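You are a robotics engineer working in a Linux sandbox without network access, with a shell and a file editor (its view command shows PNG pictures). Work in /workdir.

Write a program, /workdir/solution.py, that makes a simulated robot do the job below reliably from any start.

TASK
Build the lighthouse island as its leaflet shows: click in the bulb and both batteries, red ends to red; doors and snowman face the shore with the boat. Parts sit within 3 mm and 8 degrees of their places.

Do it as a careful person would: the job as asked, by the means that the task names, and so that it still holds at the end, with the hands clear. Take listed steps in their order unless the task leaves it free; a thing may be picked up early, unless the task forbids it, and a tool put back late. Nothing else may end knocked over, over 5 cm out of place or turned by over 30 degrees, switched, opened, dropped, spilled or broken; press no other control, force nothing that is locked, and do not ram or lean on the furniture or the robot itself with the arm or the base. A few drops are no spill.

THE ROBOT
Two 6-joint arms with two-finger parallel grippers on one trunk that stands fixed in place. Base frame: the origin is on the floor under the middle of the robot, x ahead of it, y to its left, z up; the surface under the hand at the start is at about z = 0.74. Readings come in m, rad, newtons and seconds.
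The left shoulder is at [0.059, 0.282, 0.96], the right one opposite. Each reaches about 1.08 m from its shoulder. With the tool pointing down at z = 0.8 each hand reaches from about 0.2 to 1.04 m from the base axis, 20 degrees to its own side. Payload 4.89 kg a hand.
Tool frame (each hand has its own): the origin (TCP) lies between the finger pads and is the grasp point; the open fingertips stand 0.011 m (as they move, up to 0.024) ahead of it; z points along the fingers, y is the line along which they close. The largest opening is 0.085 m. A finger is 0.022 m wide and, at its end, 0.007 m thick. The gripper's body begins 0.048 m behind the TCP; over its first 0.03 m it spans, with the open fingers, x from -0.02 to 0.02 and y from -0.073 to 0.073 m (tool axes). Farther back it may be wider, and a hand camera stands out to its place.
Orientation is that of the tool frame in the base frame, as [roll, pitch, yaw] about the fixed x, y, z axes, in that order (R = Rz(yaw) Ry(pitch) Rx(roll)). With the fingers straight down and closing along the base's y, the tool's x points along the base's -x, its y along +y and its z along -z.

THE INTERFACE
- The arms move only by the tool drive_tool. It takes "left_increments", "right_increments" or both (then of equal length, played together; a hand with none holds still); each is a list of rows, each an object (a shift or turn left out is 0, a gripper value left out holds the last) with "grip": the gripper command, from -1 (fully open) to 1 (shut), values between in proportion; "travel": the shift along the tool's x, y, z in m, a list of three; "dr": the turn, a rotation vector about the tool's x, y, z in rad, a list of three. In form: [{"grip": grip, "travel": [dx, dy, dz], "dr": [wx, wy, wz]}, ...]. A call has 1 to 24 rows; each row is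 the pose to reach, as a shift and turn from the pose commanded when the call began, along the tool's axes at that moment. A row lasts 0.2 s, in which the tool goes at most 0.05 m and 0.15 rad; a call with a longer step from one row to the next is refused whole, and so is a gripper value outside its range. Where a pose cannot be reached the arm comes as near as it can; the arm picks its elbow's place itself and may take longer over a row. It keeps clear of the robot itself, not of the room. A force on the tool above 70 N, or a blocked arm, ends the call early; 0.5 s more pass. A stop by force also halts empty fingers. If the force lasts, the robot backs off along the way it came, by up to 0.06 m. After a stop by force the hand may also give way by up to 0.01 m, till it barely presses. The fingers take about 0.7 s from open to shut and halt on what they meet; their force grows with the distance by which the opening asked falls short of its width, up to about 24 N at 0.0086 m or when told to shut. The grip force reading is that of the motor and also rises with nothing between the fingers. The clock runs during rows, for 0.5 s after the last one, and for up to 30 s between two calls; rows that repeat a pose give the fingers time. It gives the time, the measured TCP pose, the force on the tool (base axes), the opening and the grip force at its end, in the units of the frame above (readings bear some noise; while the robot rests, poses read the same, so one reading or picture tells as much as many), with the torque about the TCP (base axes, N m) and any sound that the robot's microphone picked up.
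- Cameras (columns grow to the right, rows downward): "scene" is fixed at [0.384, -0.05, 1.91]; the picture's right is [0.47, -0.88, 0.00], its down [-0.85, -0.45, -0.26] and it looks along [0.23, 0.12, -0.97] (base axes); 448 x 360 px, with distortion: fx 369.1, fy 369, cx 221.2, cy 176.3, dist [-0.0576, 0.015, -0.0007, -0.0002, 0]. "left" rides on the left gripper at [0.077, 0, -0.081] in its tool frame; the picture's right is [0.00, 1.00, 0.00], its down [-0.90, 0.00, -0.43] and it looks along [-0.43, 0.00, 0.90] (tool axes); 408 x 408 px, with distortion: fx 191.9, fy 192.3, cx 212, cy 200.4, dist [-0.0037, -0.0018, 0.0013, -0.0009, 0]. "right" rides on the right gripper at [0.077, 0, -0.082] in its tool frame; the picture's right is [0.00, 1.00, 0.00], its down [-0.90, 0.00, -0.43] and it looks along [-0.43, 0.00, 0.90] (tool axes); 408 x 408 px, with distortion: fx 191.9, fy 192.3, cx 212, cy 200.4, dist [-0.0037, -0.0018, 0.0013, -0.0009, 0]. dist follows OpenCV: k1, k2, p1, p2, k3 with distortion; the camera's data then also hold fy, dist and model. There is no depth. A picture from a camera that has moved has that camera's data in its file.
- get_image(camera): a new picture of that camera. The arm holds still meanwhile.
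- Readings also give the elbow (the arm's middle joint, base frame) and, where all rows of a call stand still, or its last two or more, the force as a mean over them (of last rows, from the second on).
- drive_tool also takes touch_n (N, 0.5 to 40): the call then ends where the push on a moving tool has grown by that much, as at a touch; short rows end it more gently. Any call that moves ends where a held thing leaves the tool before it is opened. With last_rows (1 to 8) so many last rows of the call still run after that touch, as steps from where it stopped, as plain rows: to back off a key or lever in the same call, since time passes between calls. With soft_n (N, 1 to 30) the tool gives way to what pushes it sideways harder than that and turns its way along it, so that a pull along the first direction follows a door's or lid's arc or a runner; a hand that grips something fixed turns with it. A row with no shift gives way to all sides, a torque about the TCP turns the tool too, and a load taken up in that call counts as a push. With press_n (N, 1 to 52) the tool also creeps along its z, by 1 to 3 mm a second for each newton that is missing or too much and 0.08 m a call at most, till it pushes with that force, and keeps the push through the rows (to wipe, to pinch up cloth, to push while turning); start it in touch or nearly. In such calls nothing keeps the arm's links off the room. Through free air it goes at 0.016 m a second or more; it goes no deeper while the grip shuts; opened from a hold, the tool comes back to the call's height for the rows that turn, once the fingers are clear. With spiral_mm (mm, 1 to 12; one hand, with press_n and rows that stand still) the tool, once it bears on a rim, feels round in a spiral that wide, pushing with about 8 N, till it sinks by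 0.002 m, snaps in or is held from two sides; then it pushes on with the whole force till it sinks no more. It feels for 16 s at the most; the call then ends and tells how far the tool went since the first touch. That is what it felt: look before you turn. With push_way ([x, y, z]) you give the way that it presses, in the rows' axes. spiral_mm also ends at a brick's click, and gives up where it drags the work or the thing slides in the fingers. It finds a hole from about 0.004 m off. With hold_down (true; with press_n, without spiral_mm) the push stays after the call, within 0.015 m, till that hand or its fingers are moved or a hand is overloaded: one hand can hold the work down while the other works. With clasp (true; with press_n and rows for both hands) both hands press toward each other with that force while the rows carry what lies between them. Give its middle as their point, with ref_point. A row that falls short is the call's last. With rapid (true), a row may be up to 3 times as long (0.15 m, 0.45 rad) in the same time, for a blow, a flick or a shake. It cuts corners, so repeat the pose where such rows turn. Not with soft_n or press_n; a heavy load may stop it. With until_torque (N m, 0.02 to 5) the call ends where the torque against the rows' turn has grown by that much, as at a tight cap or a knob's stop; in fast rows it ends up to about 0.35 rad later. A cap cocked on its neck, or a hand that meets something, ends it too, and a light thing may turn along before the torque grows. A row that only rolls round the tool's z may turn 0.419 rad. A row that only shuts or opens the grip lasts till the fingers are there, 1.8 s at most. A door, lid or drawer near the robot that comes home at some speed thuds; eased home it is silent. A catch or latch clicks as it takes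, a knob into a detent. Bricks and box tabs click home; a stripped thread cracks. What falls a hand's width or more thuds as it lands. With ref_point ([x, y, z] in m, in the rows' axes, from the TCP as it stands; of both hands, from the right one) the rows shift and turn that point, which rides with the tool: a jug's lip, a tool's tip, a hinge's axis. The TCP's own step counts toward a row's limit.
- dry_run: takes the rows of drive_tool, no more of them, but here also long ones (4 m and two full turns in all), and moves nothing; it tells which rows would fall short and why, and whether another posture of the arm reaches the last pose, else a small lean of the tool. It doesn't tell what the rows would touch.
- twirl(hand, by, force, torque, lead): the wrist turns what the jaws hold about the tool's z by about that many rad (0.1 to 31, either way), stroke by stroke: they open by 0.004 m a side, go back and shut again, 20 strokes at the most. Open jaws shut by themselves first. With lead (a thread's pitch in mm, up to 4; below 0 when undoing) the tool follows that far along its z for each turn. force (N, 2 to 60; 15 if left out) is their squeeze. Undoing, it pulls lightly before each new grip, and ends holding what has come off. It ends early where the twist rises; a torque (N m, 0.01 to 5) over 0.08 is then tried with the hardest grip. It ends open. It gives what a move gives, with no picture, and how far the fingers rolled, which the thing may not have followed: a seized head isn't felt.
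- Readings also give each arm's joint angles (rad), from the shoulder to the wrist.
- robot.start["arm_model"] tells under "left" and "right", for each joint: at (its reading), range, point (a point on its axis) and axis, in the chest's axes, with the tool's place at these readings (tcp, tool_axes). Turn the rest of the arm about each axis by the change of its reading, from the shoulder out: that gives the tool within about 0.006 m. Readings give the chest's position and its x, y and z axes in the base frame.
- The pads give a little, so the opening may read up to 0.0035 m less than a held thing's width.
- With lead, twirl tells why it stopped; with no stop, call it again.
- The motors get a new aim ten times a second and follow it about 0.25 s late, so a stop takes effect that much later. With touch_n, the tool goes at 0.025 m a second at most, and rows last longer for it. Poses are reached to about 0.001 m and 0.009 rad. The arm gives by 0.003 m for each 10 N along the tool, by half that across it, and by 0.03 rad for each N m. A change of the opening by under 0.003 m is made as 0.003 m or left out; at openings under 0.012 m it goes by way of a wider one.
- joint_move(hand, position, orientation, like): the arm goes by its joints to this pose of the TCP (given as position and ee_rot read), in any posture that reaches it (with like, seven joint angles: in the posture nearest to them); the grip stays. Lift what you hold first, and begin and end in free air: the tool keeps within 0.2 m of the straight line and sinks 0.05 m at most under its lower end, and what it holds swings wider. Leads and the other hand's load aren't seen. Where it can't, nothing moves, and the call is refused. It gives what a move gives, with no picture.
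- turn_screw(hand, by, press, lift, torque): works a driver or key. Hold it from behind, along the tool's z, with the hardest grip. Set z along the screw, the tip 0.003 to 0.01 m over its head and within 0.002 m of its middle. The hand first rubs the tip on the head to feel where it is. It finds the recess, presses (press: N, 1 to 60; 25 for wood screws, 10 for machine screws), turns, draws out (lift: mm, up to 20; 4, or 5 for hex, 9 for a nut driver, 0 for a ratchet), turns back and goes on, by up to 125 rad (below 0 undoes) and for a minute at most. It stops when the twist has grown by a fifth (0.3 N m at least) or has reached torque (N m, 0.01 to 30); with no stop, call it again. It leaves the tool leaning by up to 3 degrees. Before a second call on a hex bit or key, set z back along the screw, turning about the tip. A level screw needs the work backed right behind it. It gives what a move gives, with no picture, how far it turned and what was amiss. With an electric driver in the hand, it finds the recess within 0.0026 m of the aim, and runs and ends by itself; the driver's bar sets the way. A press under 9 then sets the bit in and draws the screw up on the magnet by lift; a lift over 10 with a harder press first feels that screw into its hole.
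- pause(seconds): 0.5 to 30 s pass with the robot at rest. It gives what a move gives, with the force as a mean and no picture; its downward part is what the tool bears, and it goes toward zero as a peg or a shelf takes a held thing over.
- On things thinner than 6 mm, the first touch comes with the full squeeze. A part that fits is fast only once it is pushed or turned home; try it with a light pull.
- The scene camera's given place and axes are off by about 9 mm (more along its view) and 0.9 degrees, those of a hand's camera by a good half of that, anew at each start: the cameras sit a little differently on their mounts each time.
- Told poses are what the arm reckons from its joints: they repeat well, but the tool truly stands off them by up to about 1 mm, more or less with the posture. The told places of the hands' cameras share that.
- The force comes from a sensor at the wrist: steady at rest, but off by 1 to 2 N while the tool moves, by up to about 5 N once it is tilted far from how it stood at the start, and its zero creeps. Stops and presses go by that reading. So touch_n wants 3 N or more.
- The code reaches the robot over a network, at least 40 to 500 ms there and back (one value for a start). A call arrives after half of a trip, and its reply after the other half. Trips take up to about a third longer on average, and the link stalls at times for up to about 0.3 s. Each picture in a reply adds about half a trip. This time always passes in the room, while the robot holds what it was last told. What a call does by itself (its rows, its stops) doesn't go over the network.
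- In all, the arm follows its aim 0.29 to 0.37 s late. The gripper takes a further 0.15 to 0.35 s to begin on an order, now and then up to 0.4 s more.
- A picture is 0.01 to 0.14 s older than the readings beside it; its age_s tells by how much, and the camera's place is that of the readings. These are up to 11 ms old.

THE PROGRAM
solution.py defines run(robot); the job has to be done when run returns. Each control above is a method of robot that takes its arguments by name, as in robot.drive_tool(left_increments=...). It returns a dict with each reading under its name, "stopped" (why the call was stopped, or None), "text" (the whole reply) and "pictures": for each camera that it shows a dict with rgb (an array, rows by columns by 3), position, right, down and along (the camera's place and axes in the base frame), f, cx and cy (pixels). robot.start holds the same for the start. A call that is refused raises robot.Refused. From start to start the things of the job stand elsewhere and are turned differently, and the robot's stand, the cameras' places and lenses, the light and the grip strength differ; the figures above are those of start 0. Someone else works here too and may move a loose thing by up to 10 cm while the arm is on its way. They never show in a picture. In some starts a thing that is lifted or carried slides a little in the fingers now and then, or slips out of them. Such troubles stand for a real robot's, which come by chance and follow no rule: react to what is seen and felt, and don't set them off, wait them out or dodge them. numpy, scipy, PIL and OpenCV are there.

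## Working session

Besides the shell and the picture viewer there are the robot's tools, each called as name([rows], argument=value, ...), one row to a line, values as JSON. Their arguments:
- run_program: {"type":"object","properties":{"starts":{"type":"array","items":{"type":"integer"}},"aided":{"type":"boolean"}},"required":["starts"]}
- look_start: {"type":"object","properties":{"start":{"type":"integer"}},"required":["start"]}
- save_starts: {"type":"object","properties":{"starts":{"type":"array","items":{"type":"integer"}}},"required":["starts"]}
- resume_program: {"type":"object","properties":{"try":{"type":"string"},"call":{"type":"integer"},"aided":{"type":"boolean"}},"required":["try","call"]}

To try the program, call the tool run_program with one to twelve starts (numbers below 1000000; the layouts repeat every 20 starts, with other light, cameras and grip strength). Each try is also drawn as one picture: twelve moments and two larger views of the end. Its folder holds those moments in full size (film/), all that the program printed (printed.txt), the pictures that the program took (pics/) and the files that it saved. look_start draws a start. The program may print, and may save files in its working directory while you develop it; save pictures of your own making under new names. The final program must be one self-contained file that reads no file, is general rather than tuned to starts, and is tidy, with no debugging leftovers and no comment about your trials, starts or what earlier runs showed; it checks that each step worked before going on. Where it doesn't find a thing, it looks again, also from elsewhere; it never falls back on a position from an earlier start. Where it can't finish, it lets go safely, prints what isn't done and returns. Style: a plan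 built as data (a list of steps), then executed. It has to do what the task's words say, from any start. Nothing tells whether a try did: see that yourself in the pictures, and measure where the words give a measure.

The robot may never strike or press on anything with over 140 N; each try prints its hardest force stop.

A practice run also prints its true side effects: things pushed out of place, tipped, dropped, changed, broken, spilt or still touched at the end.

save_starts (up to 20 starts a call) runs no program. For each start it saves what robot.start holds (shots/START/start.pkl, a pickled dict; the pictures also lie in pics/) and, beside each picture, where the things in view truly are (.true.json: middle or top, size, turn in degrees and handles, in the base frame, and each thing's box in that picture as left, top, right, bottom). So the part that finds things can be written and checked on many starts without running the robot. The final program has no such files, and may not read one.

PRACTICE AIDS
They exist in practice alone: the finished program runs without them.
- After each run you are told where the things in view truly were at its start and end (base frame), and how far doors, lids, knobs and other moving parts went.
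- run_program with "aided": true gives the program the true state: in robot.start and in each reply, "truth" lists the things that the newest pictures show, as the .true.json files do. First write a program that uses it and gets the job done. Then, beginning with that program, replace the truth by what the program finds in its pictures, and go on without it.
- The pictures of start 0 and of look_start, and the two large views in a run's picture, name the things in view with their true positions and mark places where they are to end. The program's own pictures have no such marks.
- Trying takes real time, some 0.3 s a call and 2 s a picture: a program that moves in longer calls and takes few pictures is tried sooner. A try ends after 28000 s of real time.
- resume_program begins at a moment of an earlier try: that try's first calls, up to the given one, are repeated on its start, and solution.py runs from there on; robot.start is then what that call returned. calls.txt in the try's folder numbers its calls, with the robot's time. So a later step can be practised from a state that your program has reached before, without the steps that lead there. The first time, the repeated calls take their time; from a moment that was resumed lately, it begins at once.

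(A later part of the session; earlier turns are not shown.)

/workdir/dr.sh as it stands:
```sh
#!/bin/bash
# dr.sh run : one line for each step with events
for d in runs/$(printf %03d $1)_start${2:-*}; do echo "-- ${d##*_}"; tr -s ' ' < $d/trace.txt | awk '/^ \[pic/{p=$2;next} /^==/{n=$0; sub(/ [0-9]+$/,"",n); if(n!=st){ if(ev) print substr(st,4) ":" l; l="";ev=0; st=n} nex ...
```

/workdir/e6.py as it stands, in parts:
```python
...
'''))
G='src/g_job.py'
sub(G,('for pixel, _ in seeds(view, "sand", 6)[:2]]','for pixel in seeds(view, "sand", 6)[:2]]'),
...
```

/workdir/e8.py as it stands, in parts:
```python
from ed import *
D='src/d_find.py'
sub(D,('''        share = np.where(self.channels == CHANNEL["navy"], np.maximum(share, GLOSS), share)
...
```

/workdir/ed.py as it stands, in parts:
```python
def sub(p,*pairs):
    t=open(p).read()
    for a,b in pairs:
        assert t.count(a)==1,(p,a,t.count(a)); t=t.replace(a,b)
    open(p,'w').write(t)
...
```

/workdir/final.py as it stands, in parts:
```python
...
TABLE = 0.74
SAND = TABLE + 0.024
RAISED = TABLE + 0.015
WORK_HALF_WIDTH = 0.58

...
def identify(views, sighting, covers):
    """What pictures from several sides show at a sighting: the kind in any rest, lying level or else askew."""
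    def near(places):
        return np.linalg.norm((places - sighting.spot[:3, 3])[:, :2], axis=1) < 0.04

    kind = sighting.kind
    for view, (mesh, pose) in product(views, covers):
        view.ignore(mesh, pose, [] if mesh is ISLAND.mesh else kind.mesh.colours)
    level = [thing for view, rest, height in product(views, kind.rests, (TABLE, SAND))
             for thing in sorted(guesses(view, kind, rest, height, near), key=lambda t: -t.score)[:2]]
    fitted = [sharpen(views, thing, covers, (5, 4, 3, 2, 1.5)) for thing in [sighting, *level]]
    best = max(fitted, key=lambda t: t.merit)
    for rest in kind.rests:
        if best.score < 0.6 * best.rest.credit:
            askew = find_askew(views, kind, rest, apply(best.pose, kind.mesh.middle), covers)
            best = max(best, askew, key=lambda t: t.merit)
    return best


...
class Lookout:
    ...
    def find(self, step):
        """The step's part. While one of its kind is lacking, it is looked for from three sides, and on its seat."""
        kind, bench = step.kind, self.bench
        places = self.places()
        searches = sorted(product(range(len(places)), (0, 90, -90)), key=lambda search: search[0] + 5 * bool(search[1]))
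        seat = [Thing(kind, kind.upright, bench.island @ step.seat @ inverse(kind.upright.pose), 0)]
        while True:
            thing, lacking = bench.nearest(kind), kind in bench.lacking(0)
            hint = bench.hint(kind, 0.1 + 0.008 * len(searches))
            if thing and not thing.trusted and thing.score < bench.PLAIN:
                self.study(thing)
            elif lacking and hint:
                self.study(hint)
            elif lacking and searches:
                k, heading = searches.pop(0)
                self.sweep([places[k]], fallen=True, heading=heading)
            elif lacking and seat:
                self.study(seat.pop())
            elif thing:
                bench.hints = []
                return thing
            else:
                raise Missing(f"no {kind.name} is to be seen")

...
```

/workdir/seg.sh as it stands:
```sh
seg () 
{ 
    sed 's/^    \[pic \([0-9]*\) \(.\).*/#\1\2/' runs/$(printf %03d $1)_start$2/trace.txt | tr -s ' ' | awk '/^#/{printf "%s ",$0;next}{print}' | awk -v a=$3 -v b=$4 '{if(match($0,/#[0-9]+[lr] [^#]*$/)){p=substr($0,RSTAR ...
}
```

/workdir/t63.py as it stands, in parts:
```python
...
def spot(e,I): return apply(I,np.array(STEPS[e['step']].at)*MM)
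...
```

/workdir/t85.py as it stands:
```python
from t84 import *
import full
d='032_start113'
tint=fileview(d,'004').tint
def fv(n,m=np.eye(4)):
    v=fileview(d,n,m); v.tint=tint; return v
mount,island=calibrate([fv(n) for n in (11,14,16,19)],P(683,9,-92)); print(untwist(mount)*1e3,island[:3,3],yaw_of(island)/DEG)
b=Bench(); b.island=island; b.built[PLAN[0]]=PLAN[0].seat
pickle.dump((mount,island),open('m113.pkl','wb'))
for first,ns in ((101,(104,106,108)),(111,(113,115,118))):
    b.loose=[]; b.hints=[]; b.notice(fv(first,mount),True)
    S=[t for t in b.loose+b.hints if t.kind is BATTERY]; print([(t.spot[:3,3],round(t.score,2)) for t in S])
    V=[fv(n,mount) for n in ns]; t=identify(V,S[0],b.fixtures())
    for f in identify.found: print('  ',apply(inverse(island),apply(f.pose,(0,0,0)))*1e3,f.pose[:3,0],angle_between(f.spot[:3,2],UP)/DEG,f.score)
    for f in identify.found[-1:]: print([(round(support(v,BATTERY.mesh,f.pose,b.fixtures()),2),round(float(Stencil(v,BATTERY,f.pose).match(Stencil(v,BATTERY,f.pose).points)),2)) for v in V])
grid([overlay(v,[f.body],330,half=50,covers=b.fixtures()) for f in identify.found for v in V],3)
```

View /workdir/v/a.png

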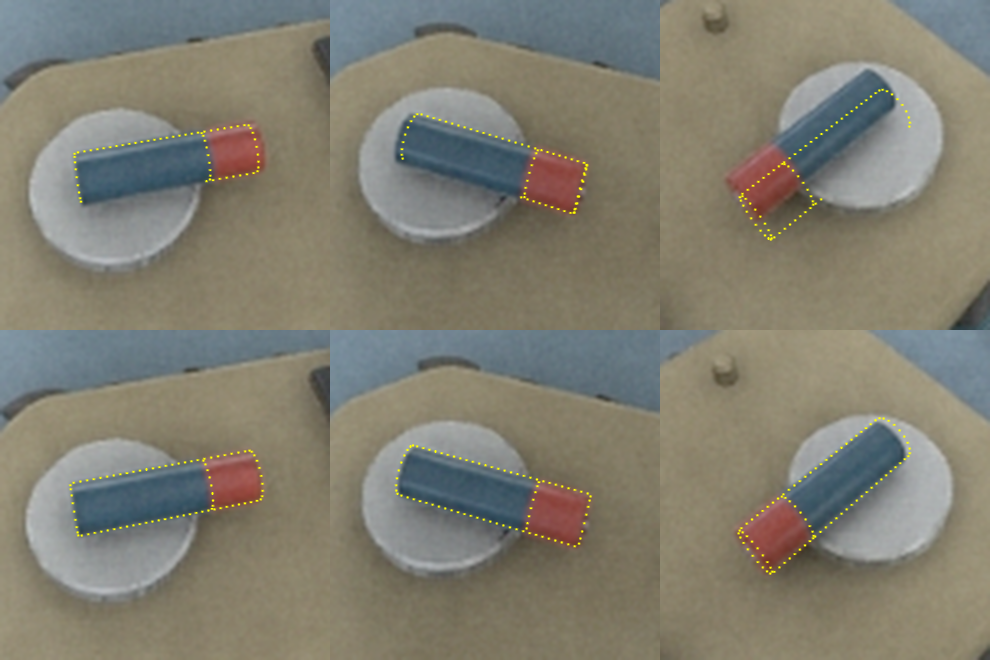

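```bash
cd /workdir && python - <<'E'
from ed import *
sub('src/a_geom.py',('RAISED = TABLE + 0.015\n','PLINTH = TABLE + 0.0305\nRAISED = TABLE + 0.015\n'))
sub('src/d_find.py',('product(views, kind.rests, (TABLE, SAND))','product(views, kind.rests, (TABLE, SAND, PLINTH))'))
sub('src/g_job.py',('if thing and not thing.trusted and thing.score < bench.PLAIN:','if thing and not thing.trusted and (thing.score < bench.PLAIN or thing.spot[2, 3] > RAISED):'))
E
./mkfinal.sh; python t85.py; cp dev_main.py solution.py; echo "job 9" > mode.txt; cp final.py final_v3.py
```

```text
[-3.06   2.791 -6.108  6.818 -3.716  2.285] [0.682 0.009 0.74 ] -92.26891491986888
[(array([0.703, 0.081, 0.764]), np.float64(0.61)), (array([0.703, 0.081, 0.764]), np.float64(0.61))]
   [-70.545  15.73   37.35 ] [-0.051 -0.999  0.   ] 0.0 0.6498267785743388
[(np.float64(0.8), 0.65), (np.float64(0.86), 0.59), (np.float64(0.79), 0.6)]
[(array([0.702, 0.081, 0.764]), np.float64(0.61)), (array([0.702, 0.081, 0.764]), np.float64(0.61))]
   [-70.449  15.821  37.35 ] [-0.047 -0.999  0.   ] 0.0 0.643985262037515
[(np.float64(0.82), 0.6), (np.float64(0.85), 0.58), (np.float64(0.46), 0.57)]
```

run_program(starts=[160,162,163,165,168,171,173,174,177,179], aided=true)

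```text
start 160: the program ran to its end; ended at 1472 s after 560 calls; force stops 0; side effects: lh ring3 on the floor; picture: runs/033_start160/film.png
truly, at the start (base frame, m): island base middle [0.647, 0.071, 0.761], turned 45.0 degrees; widest tower ring middle [0.582, 0.404, 0.756], turned 0.0 degrees; wide tower ring middle [0.955, 0.421, 0.756], turned -16.0 degrees; medium tower ring middle [0.667, 0.463, 0.756], turned -157.0 degrees; narrow tower ring middle [0.507, 0.321, 0.756], turned -52.0 degrees; narrowest tower ring middle [0.85, 0.214, 0.756], turned 121.0 degrees; lighthouse gallery middle [0.763, 0.364, 0.75], turned 132.0 degrees; lantern pane middle [0.928, 0.318, 0.758], turned -45.0 degrees; lantern dome middle [0.843, 0.402, 0.757], turned 102.0 degrees; keeper cottage middle [0.64, -0.185, 0.759], turned 161.0 degrees; cottage roof middle [0.745, -0.168, 0.762], turned -97.0 degrees; palm trunk middle [0.919, -0.242, 0.776], turned 135.0 degrees; palm crown middle [0.659, -0.3, 0.754], turned -154.0 degrees; palm trunk middle [0.784, -0.371, 0.776], turned 171.0 degrees; palm crown middle [0.717, -0.404, 0.754], turned 94.0 degrees; little rowboat middle [0.867, -0.117, 0.753], turned 84.0 degrees
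truly, at the end (base frame, m): island base middle [0.699, 0.131, 0.761], turned 44.0 degrees; widest tower ring middle [0.625, 0.085, 0.78], turned 43.0 degrees; wide tower ring middle [0.626, 0.085, 0.806], turned -47.0 degrees; medium tower ring middle [0.626, 0.086, 0.832], turned 124.0 degrees; narrow tower ring middle [0.341, -0.087, 0.021], turned -176.0 degrees; narrowest tower ring middle [0.85, 0.214, 0.756], turned 121.0 degrees; lighthouse gallery middle [0.763, 0.364, 0.75], turned 132.0 degrees; lantern pane middle [0.928, 0.318, 0.758], turned -45.0 degrees; lantern dome middle [0.843, 0.402, 0.757], turned 102.0 degrees; keeper cottage middle [0.695, 0.166, 0.783], turned 44.0 degrees; cottage roof middle [0.696, 0.166, 0.817], turned -136.0 degrees; palm trunk middle [0.919, -0.242, 0.776], turned 135.0 degrees; palm crown middle [0.659, -0.3, 0.754], turned -154.0 degrees; palm trunk middle [0.784, -0.371, 0.776], turned 171.0 degrees; palm crown middle [0.717, -0.404, 0.754], turned 94.0 degrees; little rowboat middle [0.867, -0.117, 0.753], turned 84.0 degrees
Not done: narrow ring, narrowest ring, gallery, bulb, pane, dome, back palm trunk, front palm trunk, back palm crown, front palm crown, snowman, boat
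VERDICT back battery unseen; narrow ring unseen; narrowest ring unseen; gallery unseen; bulb unseen; pane unseen; dome unseen; back palm trunk unseen; front palm trunk unseen; back palm crown unseen; front palm crown unseen; snowman unseen; boat unseen

start 162: the program ran to its end; ended at 1141 s after 549 calls; force stops 0; side effects: none; picture: runs/033_start162/film.png
truly, at the start (base frame, m): island base middle [0.617, -0.066, 0.761], turned -86.0 degrees; widest tower ring middle [0.426, -0.063, 0.756], turned -133.0 degrees; wide tower ring middle [0.674, 0.137, 0.756], turned -65.0 degrees; medium tower ring middle [0.467, 0.05, 0.756], turned 132.0 degrees; narrow tower ring middle [0.532, 0.131, 0.756], turned -48.0 degrees; narrowest tower ring middle [0.754, 0.345, 0.756], turned 21.0 degrees; lighthouse gallery middle [0.555, 0.239, 0.75], turned -15.0 degrees; lantern pane middle [0.432, 0.34, 0.758], turned 137.0 degrees; lantern dome middle [0.832, 0.245, 0.757], turned -131.0 degrees; keeper cottage middle [0.641, -0.275, 0.759], turned -26.0 degrees; cottage roof middle [0.634, -0.471, 0.762], turned 164.0 degrees; palm trunk middle [0.659, -0.374, 0.776], turned -156.0 degrees; palm crown middle [0.782, -0.48, 0.754], turned 139.0 degrees; palm trunk middle [0.84, -0.331, 0.776], turned 163.0 degrees; palm crown middle [0.378, -0.318, 0.754], turned 57.0 degrees; little rowboat middle [0.784, 0.137, 0.753], turned 23.0 degrees
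truly, at the end (base frame, m): island base middle [0.617, -0.066, 0.761], turned -86.0 degrees; widest tower ring middle [0.63, 0.02, 0.78], turned -88.0 degrees; wide tower ring middle [0.63, 0.02, 0.806], turned -77.0 degrees; medium tower ring middle [0.63, 0.02, 0.832], turned 110.0 degrees; narrow tower ring middle [0.63, 0.02, 0.858], turned -60.0 degrees; narrowest tower ring middle [0.631, 0.019, 0.884], turned -7.0 degrees; lighthouse gallery middle [0.631, 0.019, 0.904], turned -42.0 degrees; lantern pane middle [0.631, 0.018, 0.924], turned 129.0 degrees; lantern dome middle [0.631, 0.019, 0.952], turned -158.0 degrees; keeper cottage middle [0.646, -0.087, 0.783], turned -86.0 degrees; cottage roof middle [0.646, -0.087, 0.817], turned -86.0 degrees; palm trunk middle [0.661, -0.17, 0.8], turned -148.0 degrees; palm crown middle [0.585, -0.169, 0.842], turned 171.0 degrees; palm trunk middle [0.586, -0.169, 0.801], turned -168.0 degrees; palm crown middle [0.661, -0.169, 0.842], turned 68.0 degrees; little rowboat middle [0.572, -0.07, 0.777], turned -86.0 degrees
The lighthouse island is built.
VERDICT back battery unseen; bulb unseen; pane [2.2 1.8 0. ] yaw 0 tilt 0

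start 163: the program ran to its end; ended at 1151 s after 521 calls; force stops 0; side effects: none; picture: runs/033_start163/film.png
truly, at the start (base frame, m): island base middle [0.675, 0.01, 0.761], turned -90.0 degrees; widest tower ring middle [0.781, 0.391, 0.756], turned 85.0 degrees; wide tower ring middle [0.678, 0.319, 0.756], turned 15.0 degrees; medium tower ring middle [0.392, 0.296, 0.756], turned -147.0 degrees; narrow tower ring middle [0.409, 0.114, 0.756], turned -148.0 degrees; narrowest tower ring middle [0.924, 0.321, 0.756], turned -163.0 degrees; lighthouse gallery middle [0.811, 0.256, 0.75], turned 153.0 degrees; lantern pane middle [0.538, 0.101, 0.758], turned -170.0 degrees; lantern dome middle [0.67, 0.236, 0.757], turned 166.0 degrees; keeper cottage middle [0.853, -0.387, 0.759], turned 53.0 degrees; cottage roof middle [0.715, -0.393, 0.762], turned -113.0 degrees; palm trunk middle [0.538, -0.129, 0.776], turned -103.0 degrees; palm crown middle [0.905, -0.272, 0.754], turned -115.0 degrees; palm trunk middle [0.496, -0.035, 0.776], turned 133.0 degrees; palm crown middle [0.736, -0.28, 0.754], turned -57.0 degrees; little rowboat middle [0.812, -0.116, 0.753], turned 89.0 degrees
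truly, at the end (base frame, m): island base middle [0.675, 0.01, 0.761], turned -90.0 degrees; widest tower ring middle [0.693, 0.095, 0.78], turned -89.0 degrees; wide tower ring middle [0.694, 0.095, 0.806], turned -15.0 degrees; medium tower ring middle [0.694, 0.095, 0.832], turned -168.0 degrees; narrow tower ring middle [0.694, 0.095, 0.858], turned -163.0 degrees; narrowest tower ring middle [0.694, 0.095, 0.884], turned 141.0 degrees; lighthouse gallery middle [0.694, 0.095, 0.904], turned 137.0 degrees; lantern pane middle [0.694, 0.095, 0.924], turned -170.0 degrees; lantern dome middle [0.693, 0.096, 0.952], turned -162.0 degrees; keeper cottage middle [0.703, -0.012, 0.783], turned -90.0 degrees; cottage roof middle [0.702, -0.013, 0.817], turned -90.0 degrees; palm trunk middle [0.637, -0.09, 0.801], turned -103.0 degrees; palm crown middle [0.638, -0.09, 0.842], turned -38.0 degrees; palm trunk middle [0.711, -0.096, 0.8], turned 147.0 degrees; palm crown middle [0.712, -0.096, 0.842], turned -39.0 degrees; little rowboat middle [0.629, 0.01, 0.777], turned -90.0 degrees
The lighthouse island is built.
VERDICT back battery unseen; front battery unseen; bulb unseen; snowman unseen

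start 165: the program ran to its end; ended at 1401 s after 701 calls; force stops 0; side effects: none; picture: runs/033_start165/film.png
truly, at the start (base frame, m): island base middle [0.574, -0.126, 0.761], turned -19.0 degrees; widest tower ring middle [0.694, 0.193, 0.756], turned -62.0 degrees; wide tower ring middle [0.796, 0.163, 0.756], turned 126.0 degrees; medium tower ring middle [0.715, 0.285, 0.756], turned 151.0 degrees; narrow tower ring middle [0.533, 0.07, 0.756], turned -122.0 degrees; narrowest tower ring middle [0.572, 0.245, 0.756], turned 16.0 degrees; lighthouse gallery middle [0.655, 0.087, 0.75], turned 56.0 degrees; lantern pane middle [0.986, 0.269, 0.758], turned -66.0 degrees; lantern dome middle [0.802, 0.001, 0.757], turned -5.0 degrees; keeper cottage middle [0.632, -0.302, 0.759], turned -177.0 degrees; cottage roof middle [0.65, -0.547, 0.762], turned -178.0 degrees; palm trunk middle [0.712, -0.321, 0.776], turned -164.0 degrees; palm crown middle [0.552, -0.413, 0.754], turned -76.0 degrees; palm trunk middle [0.868, -0.472, 0.776], turned 80.0 degrees; palm crown middle [0.794, -0.471, 0.754], turned 60.0 degrees; little rowboat middle [0.761, -0.378, 0.753], turned -145.0 degrees
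truly, at the end (base frame, m): island base middle [0.574, -0.126, 0.761], turned -19.0 degrees; widest tower ring middle [0.5, -0.082, 0.78], turned -19.0 degrees; wide tower ring middle [0.499, -0.082, 0.806], turned 93.0 degrees; medium tower ring middle [0.499, -0.082, 0.832], turned 116.0 degrees; narrow tower ring middle [0.499, -0.082, 0.858], turned -141.0 degrees; lighthouse gallery middle [0.499, -0.082, 0.904], turned 66.0 degrees; lantern pane middle [0.499, -0.083, 0.924], turned -104.0 degrees; lantern dome middle [0.499, -0.083, 0.952], turned 12.0 degrees; keeper cottage middle [0.605, -0.107, 0.783], turned -18.0 degrees; cottage roof middle [0.605, -0.107, 0.817], turned 162.0 degrees; palm trunk middle [0.687, -0.126, 0.8], turned -99.0 degrees; palm crown middle [0.687, -0.127, 0.842], turned -70.0 degrees; palm trunk middle [0.657, -0.194, 0.801], turned 106.0 degrees; palm crown middle [0.657, -0.192, 0.842], turned 84.0 degrees; little rowboat middle [0.561, -0.17, 0.777], turned -18.0 degrees; sand snowman middle [0.484, -0.145, 0.79], turned -18.0 degrees
The lighthouse island is built.
VERDICT back battery unseen; front battery unseen; front palm crown [-0.   2.6 -0.4] yaw 0 tilt 0; snowman unseen

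start 168: the program ran to its end; ended at 1182 s after 604 calls; force stops 0; side effects: none; picture: runs/033_start168/film.png
truly, at the start (base frame, m): island base middle [0.575, -0.04, 0.761], turned -90.0 degrees; widest tower ring middle [0.461, 0.192, 0.756], turned -83.0 degrees; wide tower ring middle [0.69, 0.152, 0.756], turned -116.0 degrees; medium tower ring middle [0.887, 0.252, 0.756], turned 6.0 degrees; narrow tower ring middle [0.537, 0.172, 0.756], turned -179.0 degrees; narrowest tower ring middle [0.812, 0.266, 0.756], turned 69.0 degrees; lighthouse gallery middle [0.631, 0.319, 0.75], turned -23.0 degrees; lantern pane middle [0.381, 0.233, 0.758], turned 43.0 degrees; lantern dome middle [0.331, -0.032, 0.757], turned -97.0 degrees; keeper cottage middle [0.377, -0.308, 0.759], turned -97.0 degrees; cottage roof middle [0.39, -0.516, 0.762], turned -19.0 degrees; palm trunk middle [0.451, -0.321, 0.776], turned -85.0 degrees; palm crown middle [0.822, -0.373, 0.754], turned 153.0 degrees; palm trunk middle [0.389, -0.189, 0.776], turned -126.0 degrees; palm crown middle [0.703, -0.364, 0.754], turned -151.0 degrees; little rowboat middle [0.43, -0.042, 0.753], turned 11.0 degrees
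truly, at the end (base frame, m): island base middle [0.575, -0.04, 0.761], turned -90.0 degrees; widest tower ring middle [0.593, 0.045, 0.78], turned -90.0 degrees; wide tower ring middle [0.593, 0.045, 0.806], turned -107.0 degrees; medium tower ring middle [0.593, 0.045, 0.832], turned -34.0 degrees; narrow tower ring middle [0.593, 0.045, 0.858], turned -138.0 degrees; narrowest tower ring middle [0.594, 0.046, 0.884], turned 84.0 degrees; lighthouse gallery middle [0.593, 0.045, 0.904], turned -17.0 degrees; lantern pane middle [0.593, 0.045, 0.924], turned 28.0 degrees; lantern dome middle [0.592, 0.045, 0.952], turned -82.0 degrees; keeper cottage middle [0.603, -0.062, 0.783], turned -90.0 degrees; cottage roof middle [0.602, -0.062, 0.817], turned 91.0 degrees; palm trunk middle [0.537, -0.14, 0.801], turned -69.0 degrees; palm crown middle [0.536, -0.14, 0.843], turned 168.0 degrees; palm trunk middle [0.611, -0.146, 0.8], turned -115.0 degrees; palm crown middle [0.61, -0.147, 0.842], turned -141.0 degrees; little rowboat middle [0.529, -0.041, 0.777], turned -90.0 degrees
The lighthouse island is built.
VERDICT back battery unseen; front battery unseen; bulb unseen; snowman unseen

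start 171: the program ran to its end; ended at 933 s after 507 calls; force stops 0; side effects: none; picture: runs/033_start171/film.png
truly, at the start (base frame, m): island base middle [0.601, -0.045, 0.761], turned 9.0 degrees; widest tower ring middle [0.74, 0.191, 0.756], turned 3.0 degrees; wide tower ring middle [0.505, 0.229, 0.756], turned 163.0 degrees; medium tower ring middle [0.783, 0.301, 0.756], turned -88.0 degrees; narrow tower ring middle [0.652, 0.195, 0.756], turned -40.0 degrees; narrowest tower ring middle [0.959, 0.246, 0.756], turned 125.0 degrees; lighthouse gallery middle [0.61, 0.343, 0.75], turned -128.0 degrees; lantern pane middle [0.939, 0.386, 0.758], turned -160.0 degrees; lantern dome middle [0.858, 0.119, 0.757], turned 2.0 degrees; keeper cottage middle [0.702, -0.437, 0.759], turned -77.0 degrees; cottage roof middle [0.756, -0.32, 0.762], turned -6.0 degrees; palm trunk middle [0.679, -0.23, 0.776], turned -95.0 degrees; palm crown middle [0.554, -0.276, 0.754], turned -62.0 degrees; palm trunk middle [0.825, -0.48, 0.776], turned -4.0 degrees; palm crown middle [0.93, -0.345, 0.754], turned -3.0 degrees; little rowboat middle [0.828, -0.168, 0.753], turned 135.0 degrees
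truly, at the end (base frame, m): island base middle [0.601, -0.045, 0.761], turned 9.0 degrees; widest tower ring middle [0.514, -0.04, 0.78], turned 8.0 degrees; wide tower ring middle [0.514, -0.041, 0.806], turned 156.0 degrees; medium tower ring middle [0.514, -0.041, 0.832], turned -116.0 degrees; narrow tower ring middle [0.514, -0.041, 0.858], turned -62.0 degrees; narrowest tower ring middle [0.514, -0.041, 0.884], turned 89.0 degrees; lighthouse gallery middle [0.514, -0.04, 0.904], turned -172.0 degrees; lantern pane middle [0.514, -0.04, 0.924], turned 152.0 degrees; lantern dome middle [0.514, -0.041, 0.952], turned -19.0 degrees; keeper cottage middle [0.618, -0.014, 0.783], turned 9.0 degrees; cottage roof middle [0.618, -0.015, 0.817], turned 9.0 degrees; palm trunk middle [0.7, 0.007, 0.8], turned -63.0 degrees; palm crown middle [0.701, 0.006, 0.842], turned -43.0 degrees; palm trunk middle [0.705, -0.067, 0.8], turned 35.0 degrees; palm crown middle [0.706, -0.067, 0.842], turned 9.0 degrees; little rowboat middle [0.609, -0.09, 0.777], turned 8.0 degrees
The lighthouse island is built.
VERDICT back battery unseen; front battery unseen; bulb unseen; snowman unseen

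start 173: the program ran to its end; ended at 1283 s after 601 calls; force stops 0; side effects: none; picture: runs/033_start173/film.png
truly, at the start (base frame, m): island base middle [0.683, 0.009, 0.761], turned -92.0 degrees; widest tower ring middle [0.602, 0.316, 0.756], turned -96.0 degrees; wide tower ring middle [0.703, 0.215, 0.756], turned -132.0 degrees; medium tower ring middle [0.873, 0.389, 0.756], turned 124.0 degrees; narrow tower ring middle [0.468, 0.16, 0.756], turned -132.0 degrees; narrowest tower ring middle [0.88, 0.205, 0.756], turned 52.0 degrees; lighthouse gallery middle [0.523, 0.404, 0.75], turned 123.0 degrees; lantern pane middle [0.493, 0.251, 0.758], turned -47.0 degrees; lantern dome middle [0.871, 0.283, 0.757], turned 26.0 degrees; keeper cottage middle [0.527, -0.051, 0.759], turned -9.0 degrees; cottage roof middle [0.76, -0.275, 0.762], turned 18.0 degrees; palm trunk middle [0.514, -0.155, 0.776], turned -153.0 degrees; palm crown middle [0.659, -0.336, 0.754], turned 77.0 degrees; palm trunk middle [0.91, -0.405, 0.776], turned -129.0 degrees; palm crown middle [0.431, -0.281, 0.754], turned 74.0 degrees; little rowboat middle [0.602, -0.225, 0.753], turned -95.0 degrees
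truly, at the end (base frame, m): island base middle [0.683, 0.009, 0.761], turned -92.0 degrees; widest tower ring middle [0.705, 0.093, 0.78], turned -92.0 degrees; wide tower ring middle [0.705, 0.093, 0.806], turned -129.0 degrees; medium tower ring middle [0.705, 0.093, 0.832], turned 92.0 degrees; narrow tower ring middle [0.705, 0.093, 0.858], turned -121.0 degrees; narrowest tower ring middle [0.705, 0.093, 0.884], turned 35.0 degrees; lighthouse gallery middle [0.705, 0.093, 0.904], turned -34.0 degrees; lantern pane middle [0.705, 0.093, 0.924], turned -48.0 degrees; lantern dome middle [0.705, 0.093, 0.952], turned 15.0 degrees; keeper cottage middle [0.71, -0.014, 0.783], turned -92.0 degrees; cottage roof middle [0.71, -0.014, 0.817], turned 88.0 degrees; palm trunk middle [0.716, -0.099, 0.8], turned -176.0 degrees; palm crown middle [0.715, -0.097, 0.842], turned 114.0 degrees; palm trunk middle [0.642, -0.09, 0.801], turned -102.0 degrees; palm crown middle [0.641, -0.088, 0.842], turned 114.0 degrees; little rowboat middle [0.637, 0.009, 0.777], turned -92.0 degrees
The lighthouse island is built.
VERDICT back battery unseen; front battery unseen

start 174: the program ran to its end; ended at 1357 s after 627 calls; force stops 0; side effects: none; picture: runs/033_start174/film.png
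truly, at the start (base frame, m): island base middle [0.655, -0.121, 0.761], turned -8.0 degrees; widest tower ring middle [0.714, 0.122, 0.756], turned -126.0 degrees; wide tower ring middle [0.608, 0.026, 0.756], turned -154.0 degrees; medium tower ring middle [0.683, 0.269, 0.756], turned -140.0 degrees; narrow tower ring middle [0.588, 0.185, 0.756], turned 22.0 degrees; narrowest tower ring middle [0.948, 0.169, 0.756], turned 70.0 degrees; lighthouse gallery middle [0.805, 0.163, 0.75], turned 3.0 degrees; lantern pane middle [0.873, 0.132, 0.758], turned 93.0 degrees; lantern dome middle [0.868, 0.303, 0.757], turned 108.0 degrees; keeper cottage middle [0.513, -0.322, 0.759], turned 125.0 degrees; cottage roof middle [0.792, -0.315, 0.762], turned -93.0 degrees; palm trunk middle [0.674, -0.346, 0.776], turned 21.0 degrees; palm crown middle [0.878, -0.285, 0.754], turned 10.0 degrees; palm trunk middle [0.922, -0.392, 0.776], turned -21.0 degrees; palm crown middle [0.918, -0.46, 0.754], turned -35.0 degrees; little rowboat middle [1.056, -0.378, 0.753], turned 42.0 degrees
truly, at the end (base frame, m): island base middle [0.655, -0.121, 0.761], turned -8.0 degrees; widest tower ring middle [0.573, -0.09, 0.78], turned -8.0 degrees; wide tower ring middle [0.573, -0.09, 0.806], turned -175.0 degrees; medium tower ring middle [0.574, -0.089, 0.832], turned -169.0 degrees; narrow tower ring middle [0.574, -0.089, 0.858], turned 10.0 degrees; narrowest tower ring middle [0.574, -0.089, 0.884], turned 5.0 degrees; lighthouse gallery middle [0.573, -0.089, 0.904], turned -17.0 degrees; lantern pane middle [0.574, -0.089, 0.924], turned 70.0 degrees; lantern dome middle [0.574, -0.089, 0.952], turned 103.0 degrees; keeper cottage middle [0.68, -0.096, 0.783],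 turned -9.0 degrees; cottage roof middle [0.681, -0.097, 0.817], turned -9.0 degrees; palm trunk middle [0.764, -0.1, 0.8], turned -21.0 degrees; palm crown middle [0.766, -0.099, 0.842], turned 43.0 degrees; palm trunk middle [0.749, -0.172, 0.801], turned 1.0 degrees; palm crown middle [0.75, -0.172, 0.842], turned -8.0 degrees; little rowboat middle [0.65, -0.166, 0.777], turned -9.0 degrees
The lighthouse island is built.
VERDICT back battery unseen; front battery unseen; bulb unseen; snowman unseen

start 177: the program ran to its end; ended at 1786 s after 716 calls; force stops 0; side effects: none; picture: runs/033_start177/film.png
truly, at the start (base frame, m): island base middle [0.675, 0.01, 0.761], turned -90.0 degrees; widest tower ring middle [0.591, 0.264, 0.756], turned -144.0 degrees; wide tower ring middle [0.704, 0.197, 0.756], turned -83.0 degrees; medium tower ring middle [0.625, 0.374, 0.756], turned -57.0 degrees; narrow tower ring middle [0.549, 0.05, 0.756], turned 21.0 degrees; narrowest tower ring middle [0.931, 0.289, 0.756], turned 167.0 degrees; lighthouse gallery middle [0.749, 0.336, 0.75], turned 166.0 degrees; lantern pane middle [0.407, 0.403, 0.758], turned -68.0 degrees; lantern dome middle [0.829, 0.301, 0.757], turned 162.0 degrees; keeper cottage middle [0.659, -0.225, 0.759], turned -44.0 degrees; cottage roof middle [0.819, -0.193, 0.762], turned 115.0 degrees; palm trunk middle [0.535, -0.202, 0.776], turned 83.0 degrees; palm crown middle [0.802, -0.369, 0.754], turned -160.0 degrees; palm trunk middle [0.87, -0.438, 0.776], turned -42.0 degrees; palm crown middle [0.675, -0.432, 0.754], turned 38.0 degrees; little rowboat middle [0.821, -0.072, 0.753], turned 55.0 degrees
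truly, at the end (base frame, m): island base middle [0.675, 0.01, 0.761], turned -90.0 degrees; widest tower ring middle [0.694, 0.095, 0.78], turned -90.0 degrees; wide tower ring middle [0.694, 0.095, 0.806], turned -98.0 degrees; medium tower ring middle [0.693, 0.095, 0.832], turned -88.0 degrees; narrow tower ring middle [0.694, 0.094, 0.858], turned 36.0 degrees; narrowest tower ring middle [0.694, 0.094, 0.884], turned 152.0 degrees; lighthouse gallery middle [0.695, 0.094, 0.904], turned 150.0 degrees; lantern dome middle [0.694, 0.095, 0.952], turned 147.0 degrees; keeper cottage middle [0.703, -0.012, 0.783], turned -90.0 degrees; cottage roof middle [0.702, -0.012, 0.817], turned 90.0 degrees; palm trunk middle [0.711, -0.096, 0.8], turned 99.0 degrees; palm crown middle [0.71, -0.097, 0.842], turned -141.0 degrees; palm trunk middle [0.637, -0.09, 0.801], turned -11.0 degrees; palm crown middle [0.638, -0.089, 0.843], turned 64.0 degrees; little rowboat middle [0.629, 0.009, 0.777], turned -90.0 degrees; sand snowman middle [0.629, 0.09, 0.79], turned -90.0 degrees
The lighthouse island is built.
VERDICT back battery unseen; front battery unseen; bulb unseen; snowman unseen

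start 179: the program ran to its end; ended at 1350 s after 685 calls; force stops 0; side effects: none; picture: runs/033_start179/film.png
truly, at the start (base frame, m): island base middle [0.536, 0.027, 0.761], turned 22.0 degrees; widest tower ring middle [0.622, 0.28, 0.756], turned -110.0 degrees; wide tower ring middle [0.744, 0.433, 0.756], turned 124.0 degrees; medium tower ring middle [0.437, 0.333, 0.756], turned -176.0 degrees; narrow tower ring middle [0.906, 0.398, 0.756], turned -87.0 degrees; narrowest tower ring middle [0.645, 0.2, 0.756], turned 51.0 degrees; lighthouse gallery middle [0.636, 0.382, 0.75], turned -138.0 degrees; lantern pane middle [0.506, 0.231, 0.758], turned 78.0 degrees; lantern dome middle [0.798, 0.213, 0.757], turned 34.0 degrees; keeper cottage middle [0.447, -0.254, 0.759], turned 100.0 degrees; cottage roof middle [0.761, -0.215, 0.762], turned -121.0 degrees; palm trunk middle [0.522, -0.174, 0.776], turned 65.0 degrees; palm crown middle [0.795, -0.364, 0.754], turned -76.0 degrees; palm trunk middle [0.601, -0.357, 0.776], turned 114.0 degrees; palm crown middle [0.521, -0.445, 0.754], turned -172.0 degrees; little rowboat middle [0.624, -0.129, 0.753], turned 176.0 degrees
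truly, at the end (base frame, m): island base middle [0.536, 0.027, 0.761], turned 22.0 degrees; widest tower ring middle [0.451, 0.011, 0.78], turned 21.0 degrees; wide tower ring middle [0.451, 0.012, 0.806], turned 86.0 degrees; medium tower ring middle [0.451, 0.011, 0.832], turned 148.0 degrees; narrow tower ring middle [0.45, 0.011, 0.858], turned -125.0 degrees; narrowest tower ring middle [0.45, 0.011, 0.884], turned 30.0 degrees; lighthouse gallery middle [0.45, 0.011, 0.904], turned 169.0 degrees; lantern pane middle [0.451, 0.011, 0.924], turned -73.0 degrees; lantern dome middle [0.451, 0.012, 0.952], turned 11.0 degrees; keeper cottage middle [0.547, 0.061, 0.783], turned 22.0 degrees; cottage roof middle [0.547, 0.06, 0.817], turned -158.0 degrees; palm trunk middle [0.621, 0.1, 0.8], turned 125.0 degrees; palm crown middle [0.622, 0.1, 0.842], turned -30.0 degrees; palm trunk middle [0.643, 0.029, 0.801], turned 143.0 degrees; palm crown middle [0.642, 0.029, 0.843], turned 176.0 degrees; little rowboat middle [0.555, -0.015, 0.777], turned 20.0 degrees
The lighthouse island is built.
VERDICT back battery unseen; front battery unseen; bulb unseen; snowman unseen
```

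```bash
cd /workdir; ./dr.sh 33 "*" 420 14 | grep -vE '^[a-z ]*: \|r0 [0-9.]* DROP[^|<]*( ST\([0-9a-z,.]*\))? \|r0S? [0-9.]*$' | grep -vE '^[a-z ]*: \|r0 [0-9.]* DROP[^|<]*( ST\([0-9a-z,.]*\))? \|r1 [0-9.]*( ST\([0-9a-z,.]*\))? \|r0 [0-9.]*$'; grep -c DROP runs/033_*/trace.txt | tr '\n' ' '
```

```text
-- start160
back battery: |r0 0.64 DROP[0.69 0.02 0.81]#53 ST(0d,0.63) |r0 0.63 <island anew 0.75 [51.31 62.92] -0.68 #76>
medium ring: |r0 0.71 DROP[0.61 0.14 0.86]#211 ST(0d,0.62) |r2 0.62 ST(3d,0.59) |r1 0.59 |r0 0.73
narrow ring: |r0 0.68 DROP[0.59 0.15 0.87]#276 ST(14d,0.3) ST(35d,0.35) |r1 0.35 <narrow ring cannot be got at #317> ST(0d,0.33) |r1 0.33 <narrow ring cannot be got at #331> ST(0d,0.3) ST(0d,0.11) ST(0d,0.25) ST(3d,0.26) ST(7d,0.25) ST(0d,0.25) ST(0d,0.11) ST(0d,0.24) ST(0d,0.21) ST(40d,0.21) ST(0d,0.2) ST(0d,0.2) ST(0d,0.18) ST(0d,0.21) ST(0d,0.2) ST(0d,0.19) ST(0d,0.17) ST(0d,0.03) ST(6d,0.11) ST(0d,0.16) ST(0d,0.1
-- start162
roof: |r0 0.86 SLID0.62
widest ring: |r0 0.7 SLID0.41
narrowest ring: |r0 0.73 SLID0.37
front palm trunk: |r0 0.56 DROP[ 0.83 -0.33 0.84]#362 ST(26d,0.26) ST(0d,0.53) |r1 0.53 RESTAGE ST(0d,0.49) |r1 0.49 ST(0d,0.66) |r0 0.66
-- start163
medium ring: |r0 0.76 <medium ring is not as it was seen #162> |r0 0.7 DROP[0.63 0.17 0.82]#169 ST(0d,0.72) |r0 0.72
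-- start165
widest ring: |r0 0.74 DROP[0.64 0.11 0.8 ]#157 ST(32d,0.67) |r0 0.67 RESTAGE ST(0d,0.78) |r0 0.78
gallery: ST(5d,0.57) |r0 0.57 RESTAGE ST(0d,0.51) |r0 0.51
pane: ST(0d,0.12) |r0 0.82 DROP[0.82 0.27 0.81]#393 |r0 0.84
back palm trunk: |r0 0.58 DROP[ 0.7 -0.2 0.84]#465 ST(0d,0.47) |r1 0.47 RESTAGE ST(0d,0.48) |r1 0.48 RESTAGE ST(0d,0.47) |r1 0.47 ST(0d,0.68) |r0 0.68
boat: ST(0d,0.49) |r0 0.49 s s s s
-- start168
front battery: |r0 0.64 <battery is not as it was seen #72> ST(0d,0.54) |r0 0.54 RESTAGE ST(2d,0.65) |r0 0.65 RESTAGE ST(0d,0.59) |r0 0.59 DROP[ 0.57 -0.23 0.8 ]#125 ST(0d,0.66) |r0 0.66 SLID0.04
snowman: |r0 0.6 <snowman is out of place #498> ST(0d,0.49) |r0S 0.49
boat: |r0 0.55 DROP[ 0.49 -0.04 0.81]#526 ST(7d,0.66) |r2 0.66 <boat is not as it was seen #539> ST(79d,0.61) |r0 0.61 <boat cannot be got at #547> ST(7d,0.67) |r2 0.67 ST(0d,0.63) |r0 0.63
-- start171
front battery: |r0 0.74 DROP[ 0.69 -0. 0.81]#91 ST(0d,0.53) |r0S 0.53 RESTAGE ST(0d,0.61) |r0 0.61
wide ring: |r0 0.74 DROP[0.51 0.16 0.8 ]#215 |r0 0.76 SLID0.5
-- start173
back palm crown: |r0 0.73 DROP[ 0.7 -0.15 0.88]#403 ST(10d,0.69) |r0 0.69 RESTAGE |r0 0.72
snowman: |r0 0.53 DROP[ 0.72 -0.07 0.94]#463 ST(0d,0.46) |r1 0.46 RESTAGE ST(0d,0.53) |r1 0.53 ST(0d,0.63) |r0 0.63
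back palm crown: <back palm crown is out of place #558> ST(0d,0.74) |r0S 0.74
-- start174
cottage: |r0 0.66 DROP[ 0.59 -0.17 0.82]#105 ST(18d,0.69) |r0 0.69 RESTAGE ST(0d,0.7) |r0 0.7
narrowest ring: |r0 0.8 DROP[0.61 0.03 0.85]#279 |r0 0.74 SLID0.51
gallery: |r0 0.58 <gallery slipped out of the fingers #304> ST(0d,0.52) |r0 0.52 <gallery is not as it was seen #316> ST(0d,0.52) |r0 0.52
pane: |r0 0.82 s s s
back palm trunk: |r0 0.67 RESTAGE ST(0d,0.66) |r0 0.66
boat: ST(0d,0.53) |r0 0.53 RESTAGE ST(0d,0.6) |r0 0.6 DROP[ 0.62 -0.21 0.81]#567 ST(0d,0.55) |r0 0.55 RESTAGE ST(0d,0.63) |r0 0.63 s s
-- start177
front battery: ST(0d,0.53) |r0 0.53 <fingers met something beside the battery #89> ST(0d,0.51) |r0 0.51 <fingers met something beside the battery #104> ST(0d,0.6) |r0 0.6 <fingers met something beside the battery #116> ST(16d,0.31) ST(0d,0.56) |r0 0.56 <fingers met something beside the battery #135> ST(0d,0.58) |r0 0.58 <fingers met something beside the battery #148> ST(0d,0.54) |r0 0.54 <fingers met something beside
widest ring: |r0 0.78 <widest ring is not as it was seen #327> |r0 0.71
pane: ST(0d,0.78) |r0 0.78
boat: |r0 0.57 DROP[ 0.71 -0.03 0.88]#636 ST(79d,0.63) |r0 0.63 <boat cannot be got at #651> ST(78d,0.64) |r0 0.64 <boat cannot be got at #659> ST(7d,0.67) |r2 0.67 ST(0d,0.62) |r0 0.62
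-- start179
back battery: |r0 0.63 <battery slipped out of the fingers #54> ST(0d,0.52) |r0 0.52 s s
widest ring: |r0 0.72 <widest ring is not as it was seen #157> |r0 0.71 <widest ring slipped out of the fingers #166> ST(0d,0.68) |r0 0.68
narrowest ring: |r0 0.69 SLID0.44
pane: |r0 0.75 DROP[0.52 0.08 0.92]#337 ST(0d,0.53) |r1 0.53 RESTAGE ST(0d,0.52) |r1 0.52 ST(0d,0.78) |r0 0.78
back palm trunk: |r0 0.64 <palm trunk slipped out of the fingers #419> ST(0d,0.52) |r1 0.52 RESTAGE ST(0d,0.44) |r1 0.44 SLID0.19 ST(0d,0.63) |r0 0.63
front palm crown: |r0 0.68 DROP[ 0.62 -0.04 0.85]#548 ST(5d,0.47) |r1 0.47 RESTAGE ST(2d,0.52) |r1 0.52 ST(0d,0.67) |r0 0.67
runs/033_start160/trace.txt:4 runs/033_start162/trace.txt:9 runs/033_start163/trace.txt:9 runs/033_start165/trace.txt:9 runs/033_start168/trace.txt:9 runs/033_start171/trace.txt:9 runs/033_start173/trace.txt:9 runs/033_start174/trace.txt:9 runs/033_start177/trace.txt:9 runs/033_start179/trace.txt:9 
```

```bash
cd /workdir && . ./seg.sh; seg 33 177 48 240 | grep -v '^PRINT' | head -70 | cut -c1-150
```

```text
#38r #40r #42r #44r #46r #48r loose [('roof', 0.84), ('medium ring', 0.79), ('widest ring', 0.78), ('dome', 0.77), ('bulb', 0.77), ('narrow ring', 0.7
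== back battery 48
thing 0 [ 0.78 -0. 0.74] 0.74
route right 7.47 86.36 -0. 0. 14.
#50r refind battery 0.63 [-1.32 0.93] -0.07
gripped battery 13.7 [0.74 0.02 0.58] [-0.2 0.3 0.3]
#53r held [-0.23 -0.03 -0.12] 0.72
DROP back battery [ 0.73 -0.01 0.83]
TROUBLE the battery slipped out of the fingers
#58r thing 0 [0.8 0.11 0.74] 0.67
route right 6.3 99.9 20. 0. 14.
#60r refind battery 0.58 [-1.06 1.15] 0.8
gripped battery 13.7 [0.04 0.04 0.48] [-0.2 -0.4 0.7]
#63r held [ 0.33 -0.1 0.1 ] 0.79
#65r load 0.79
island [ 0.08 -0.01] -0.02 0.71
#68r load 0.7
set back battery 0 0.17 [-0.05 0.17] [0.2 0. 0. ] True False 20. [0. 0.]
#71r touch [-0.14 -0.14 5.46] [ 0. -0.6 0.9] False
press [ 0.76 -0.14 0.36] [ 1.1 -0.6 8.7] True
lag 0 [0.04 0.44 5.34] [-0.38 0.12 -0.27]
lag 1 [0.04 0.44 5.44] [-0.49 0.12 -0.27]
#80r island [0.02 0.14] -0.03 0.78
check back battery [ 0.22 -0.22 0. 0. 0.47] 0.72
== front battery 80
#83r #85r #87r study battery 3 0 [0.87 0. 0.74] 0. 0.53
thing 0 [0.87 0. 0.74] 0.53
route right 11.59 85.69 20. 0. 14.
#89r refind battery 0.53 [ 0.38 -0.65] 0.22
TROUBLE the fingers met something beside the battery
#93r #95r #97r #99r study battery 3 0 [0.87 0. 0.74] 0. 0.51
thing 0 [0.87 0. 0.74] 0.51
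route left 14.01 -93.61 10. 0. 7.
lag 0 [1.6 1.95 0.55] [-0.05 0.09 -0.07]
lag 1 [1.58 1.95 0.45] [-0.05 0.09 -0.07]
#104l refind battery 0.67 [-0.11 -2.02] 0.46
TROUBLE the fingers met something beside the battery
#108l #110l #112l #114l study battery 3 0 [ 0.87 -0. 0.74] 0. 0.6
thing 0 [ 0.87 -0. 0.74] 0.6
route left 14.21 87.98 -20. 0. 7.
#116l refind battery 0.66 [-0.22 -0.8 ] -0.09
TROUBLE the fingers met something beside the battery
#120l #122l #124l #126l study battery 3 0 [ 0.71 -0.02 0.77] 16.68 0.31
#128l #130l #132l study battery 3 0 [ 0.87 -0. 0.74] 0. 0.56
thing 0 [ 0.87 -0. 0.74] 0.56
route right 14.18 87.73 10. 0. 14.
#135r refind battery 0.46 [-0.74 0.91] 0.7
TROUBLE the fingers met something beside the battery
#139r #141r #143r #145r study battery 3 0 [0.87 0. 0.74] 0. 0.58
thing 0 [0.87 0. 0.74] 0.58
route right 13.28 -91.93 -0. 0. 14.
#148r refind battery 0.54 [-0.25 0.04] -0.73
TROUBLE the fingers met something beside the battery
#152r #154r #156r #158r study battery 3 0 [0.87 0. 0.74] 0. 0.54
thing 0 [0.87 0. 0.74] 0.54
route left 14.15 87.87 -0. 0. 14.
lag 0 [1.82 1.32 1.22] [ 0.03 -0.11 0.21]
lag 1 [1.62 1.22 0.92] [ 0.03 -0.11 0.21]
lag 0 [-0.26 -0.34 1.75] [-0.09 -0.11 -0.12]
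lag 1 [-0.36 -0.34 1.65] [-0.09 -0.11 -0.12]
#165l refind battery 0.5 [-0.27 -2. ] 0.41
TROUBLE the fingers met something beside the battery
#169l #171l #173l #175l study battery 3 0 [ 0.87 -0. 0.74] 0. 0.53
thing 0 [ 0.87 -0. 0.74] 0.53
route left 15.55 -92.04 -0. 0. 14.
#178l refind battery 0.72 [-0.45 -0.03] -0.2
TROUBLE the fingers met something beside the battery
#182l #184l #186l #188l study battery 3 0 [ 0.87 -0. 0.74] 0. 0.54
thing 0 [ 0.87 -0. 0.74] 0.54
route left 16.22 87.92 -20. 0. 14.
```

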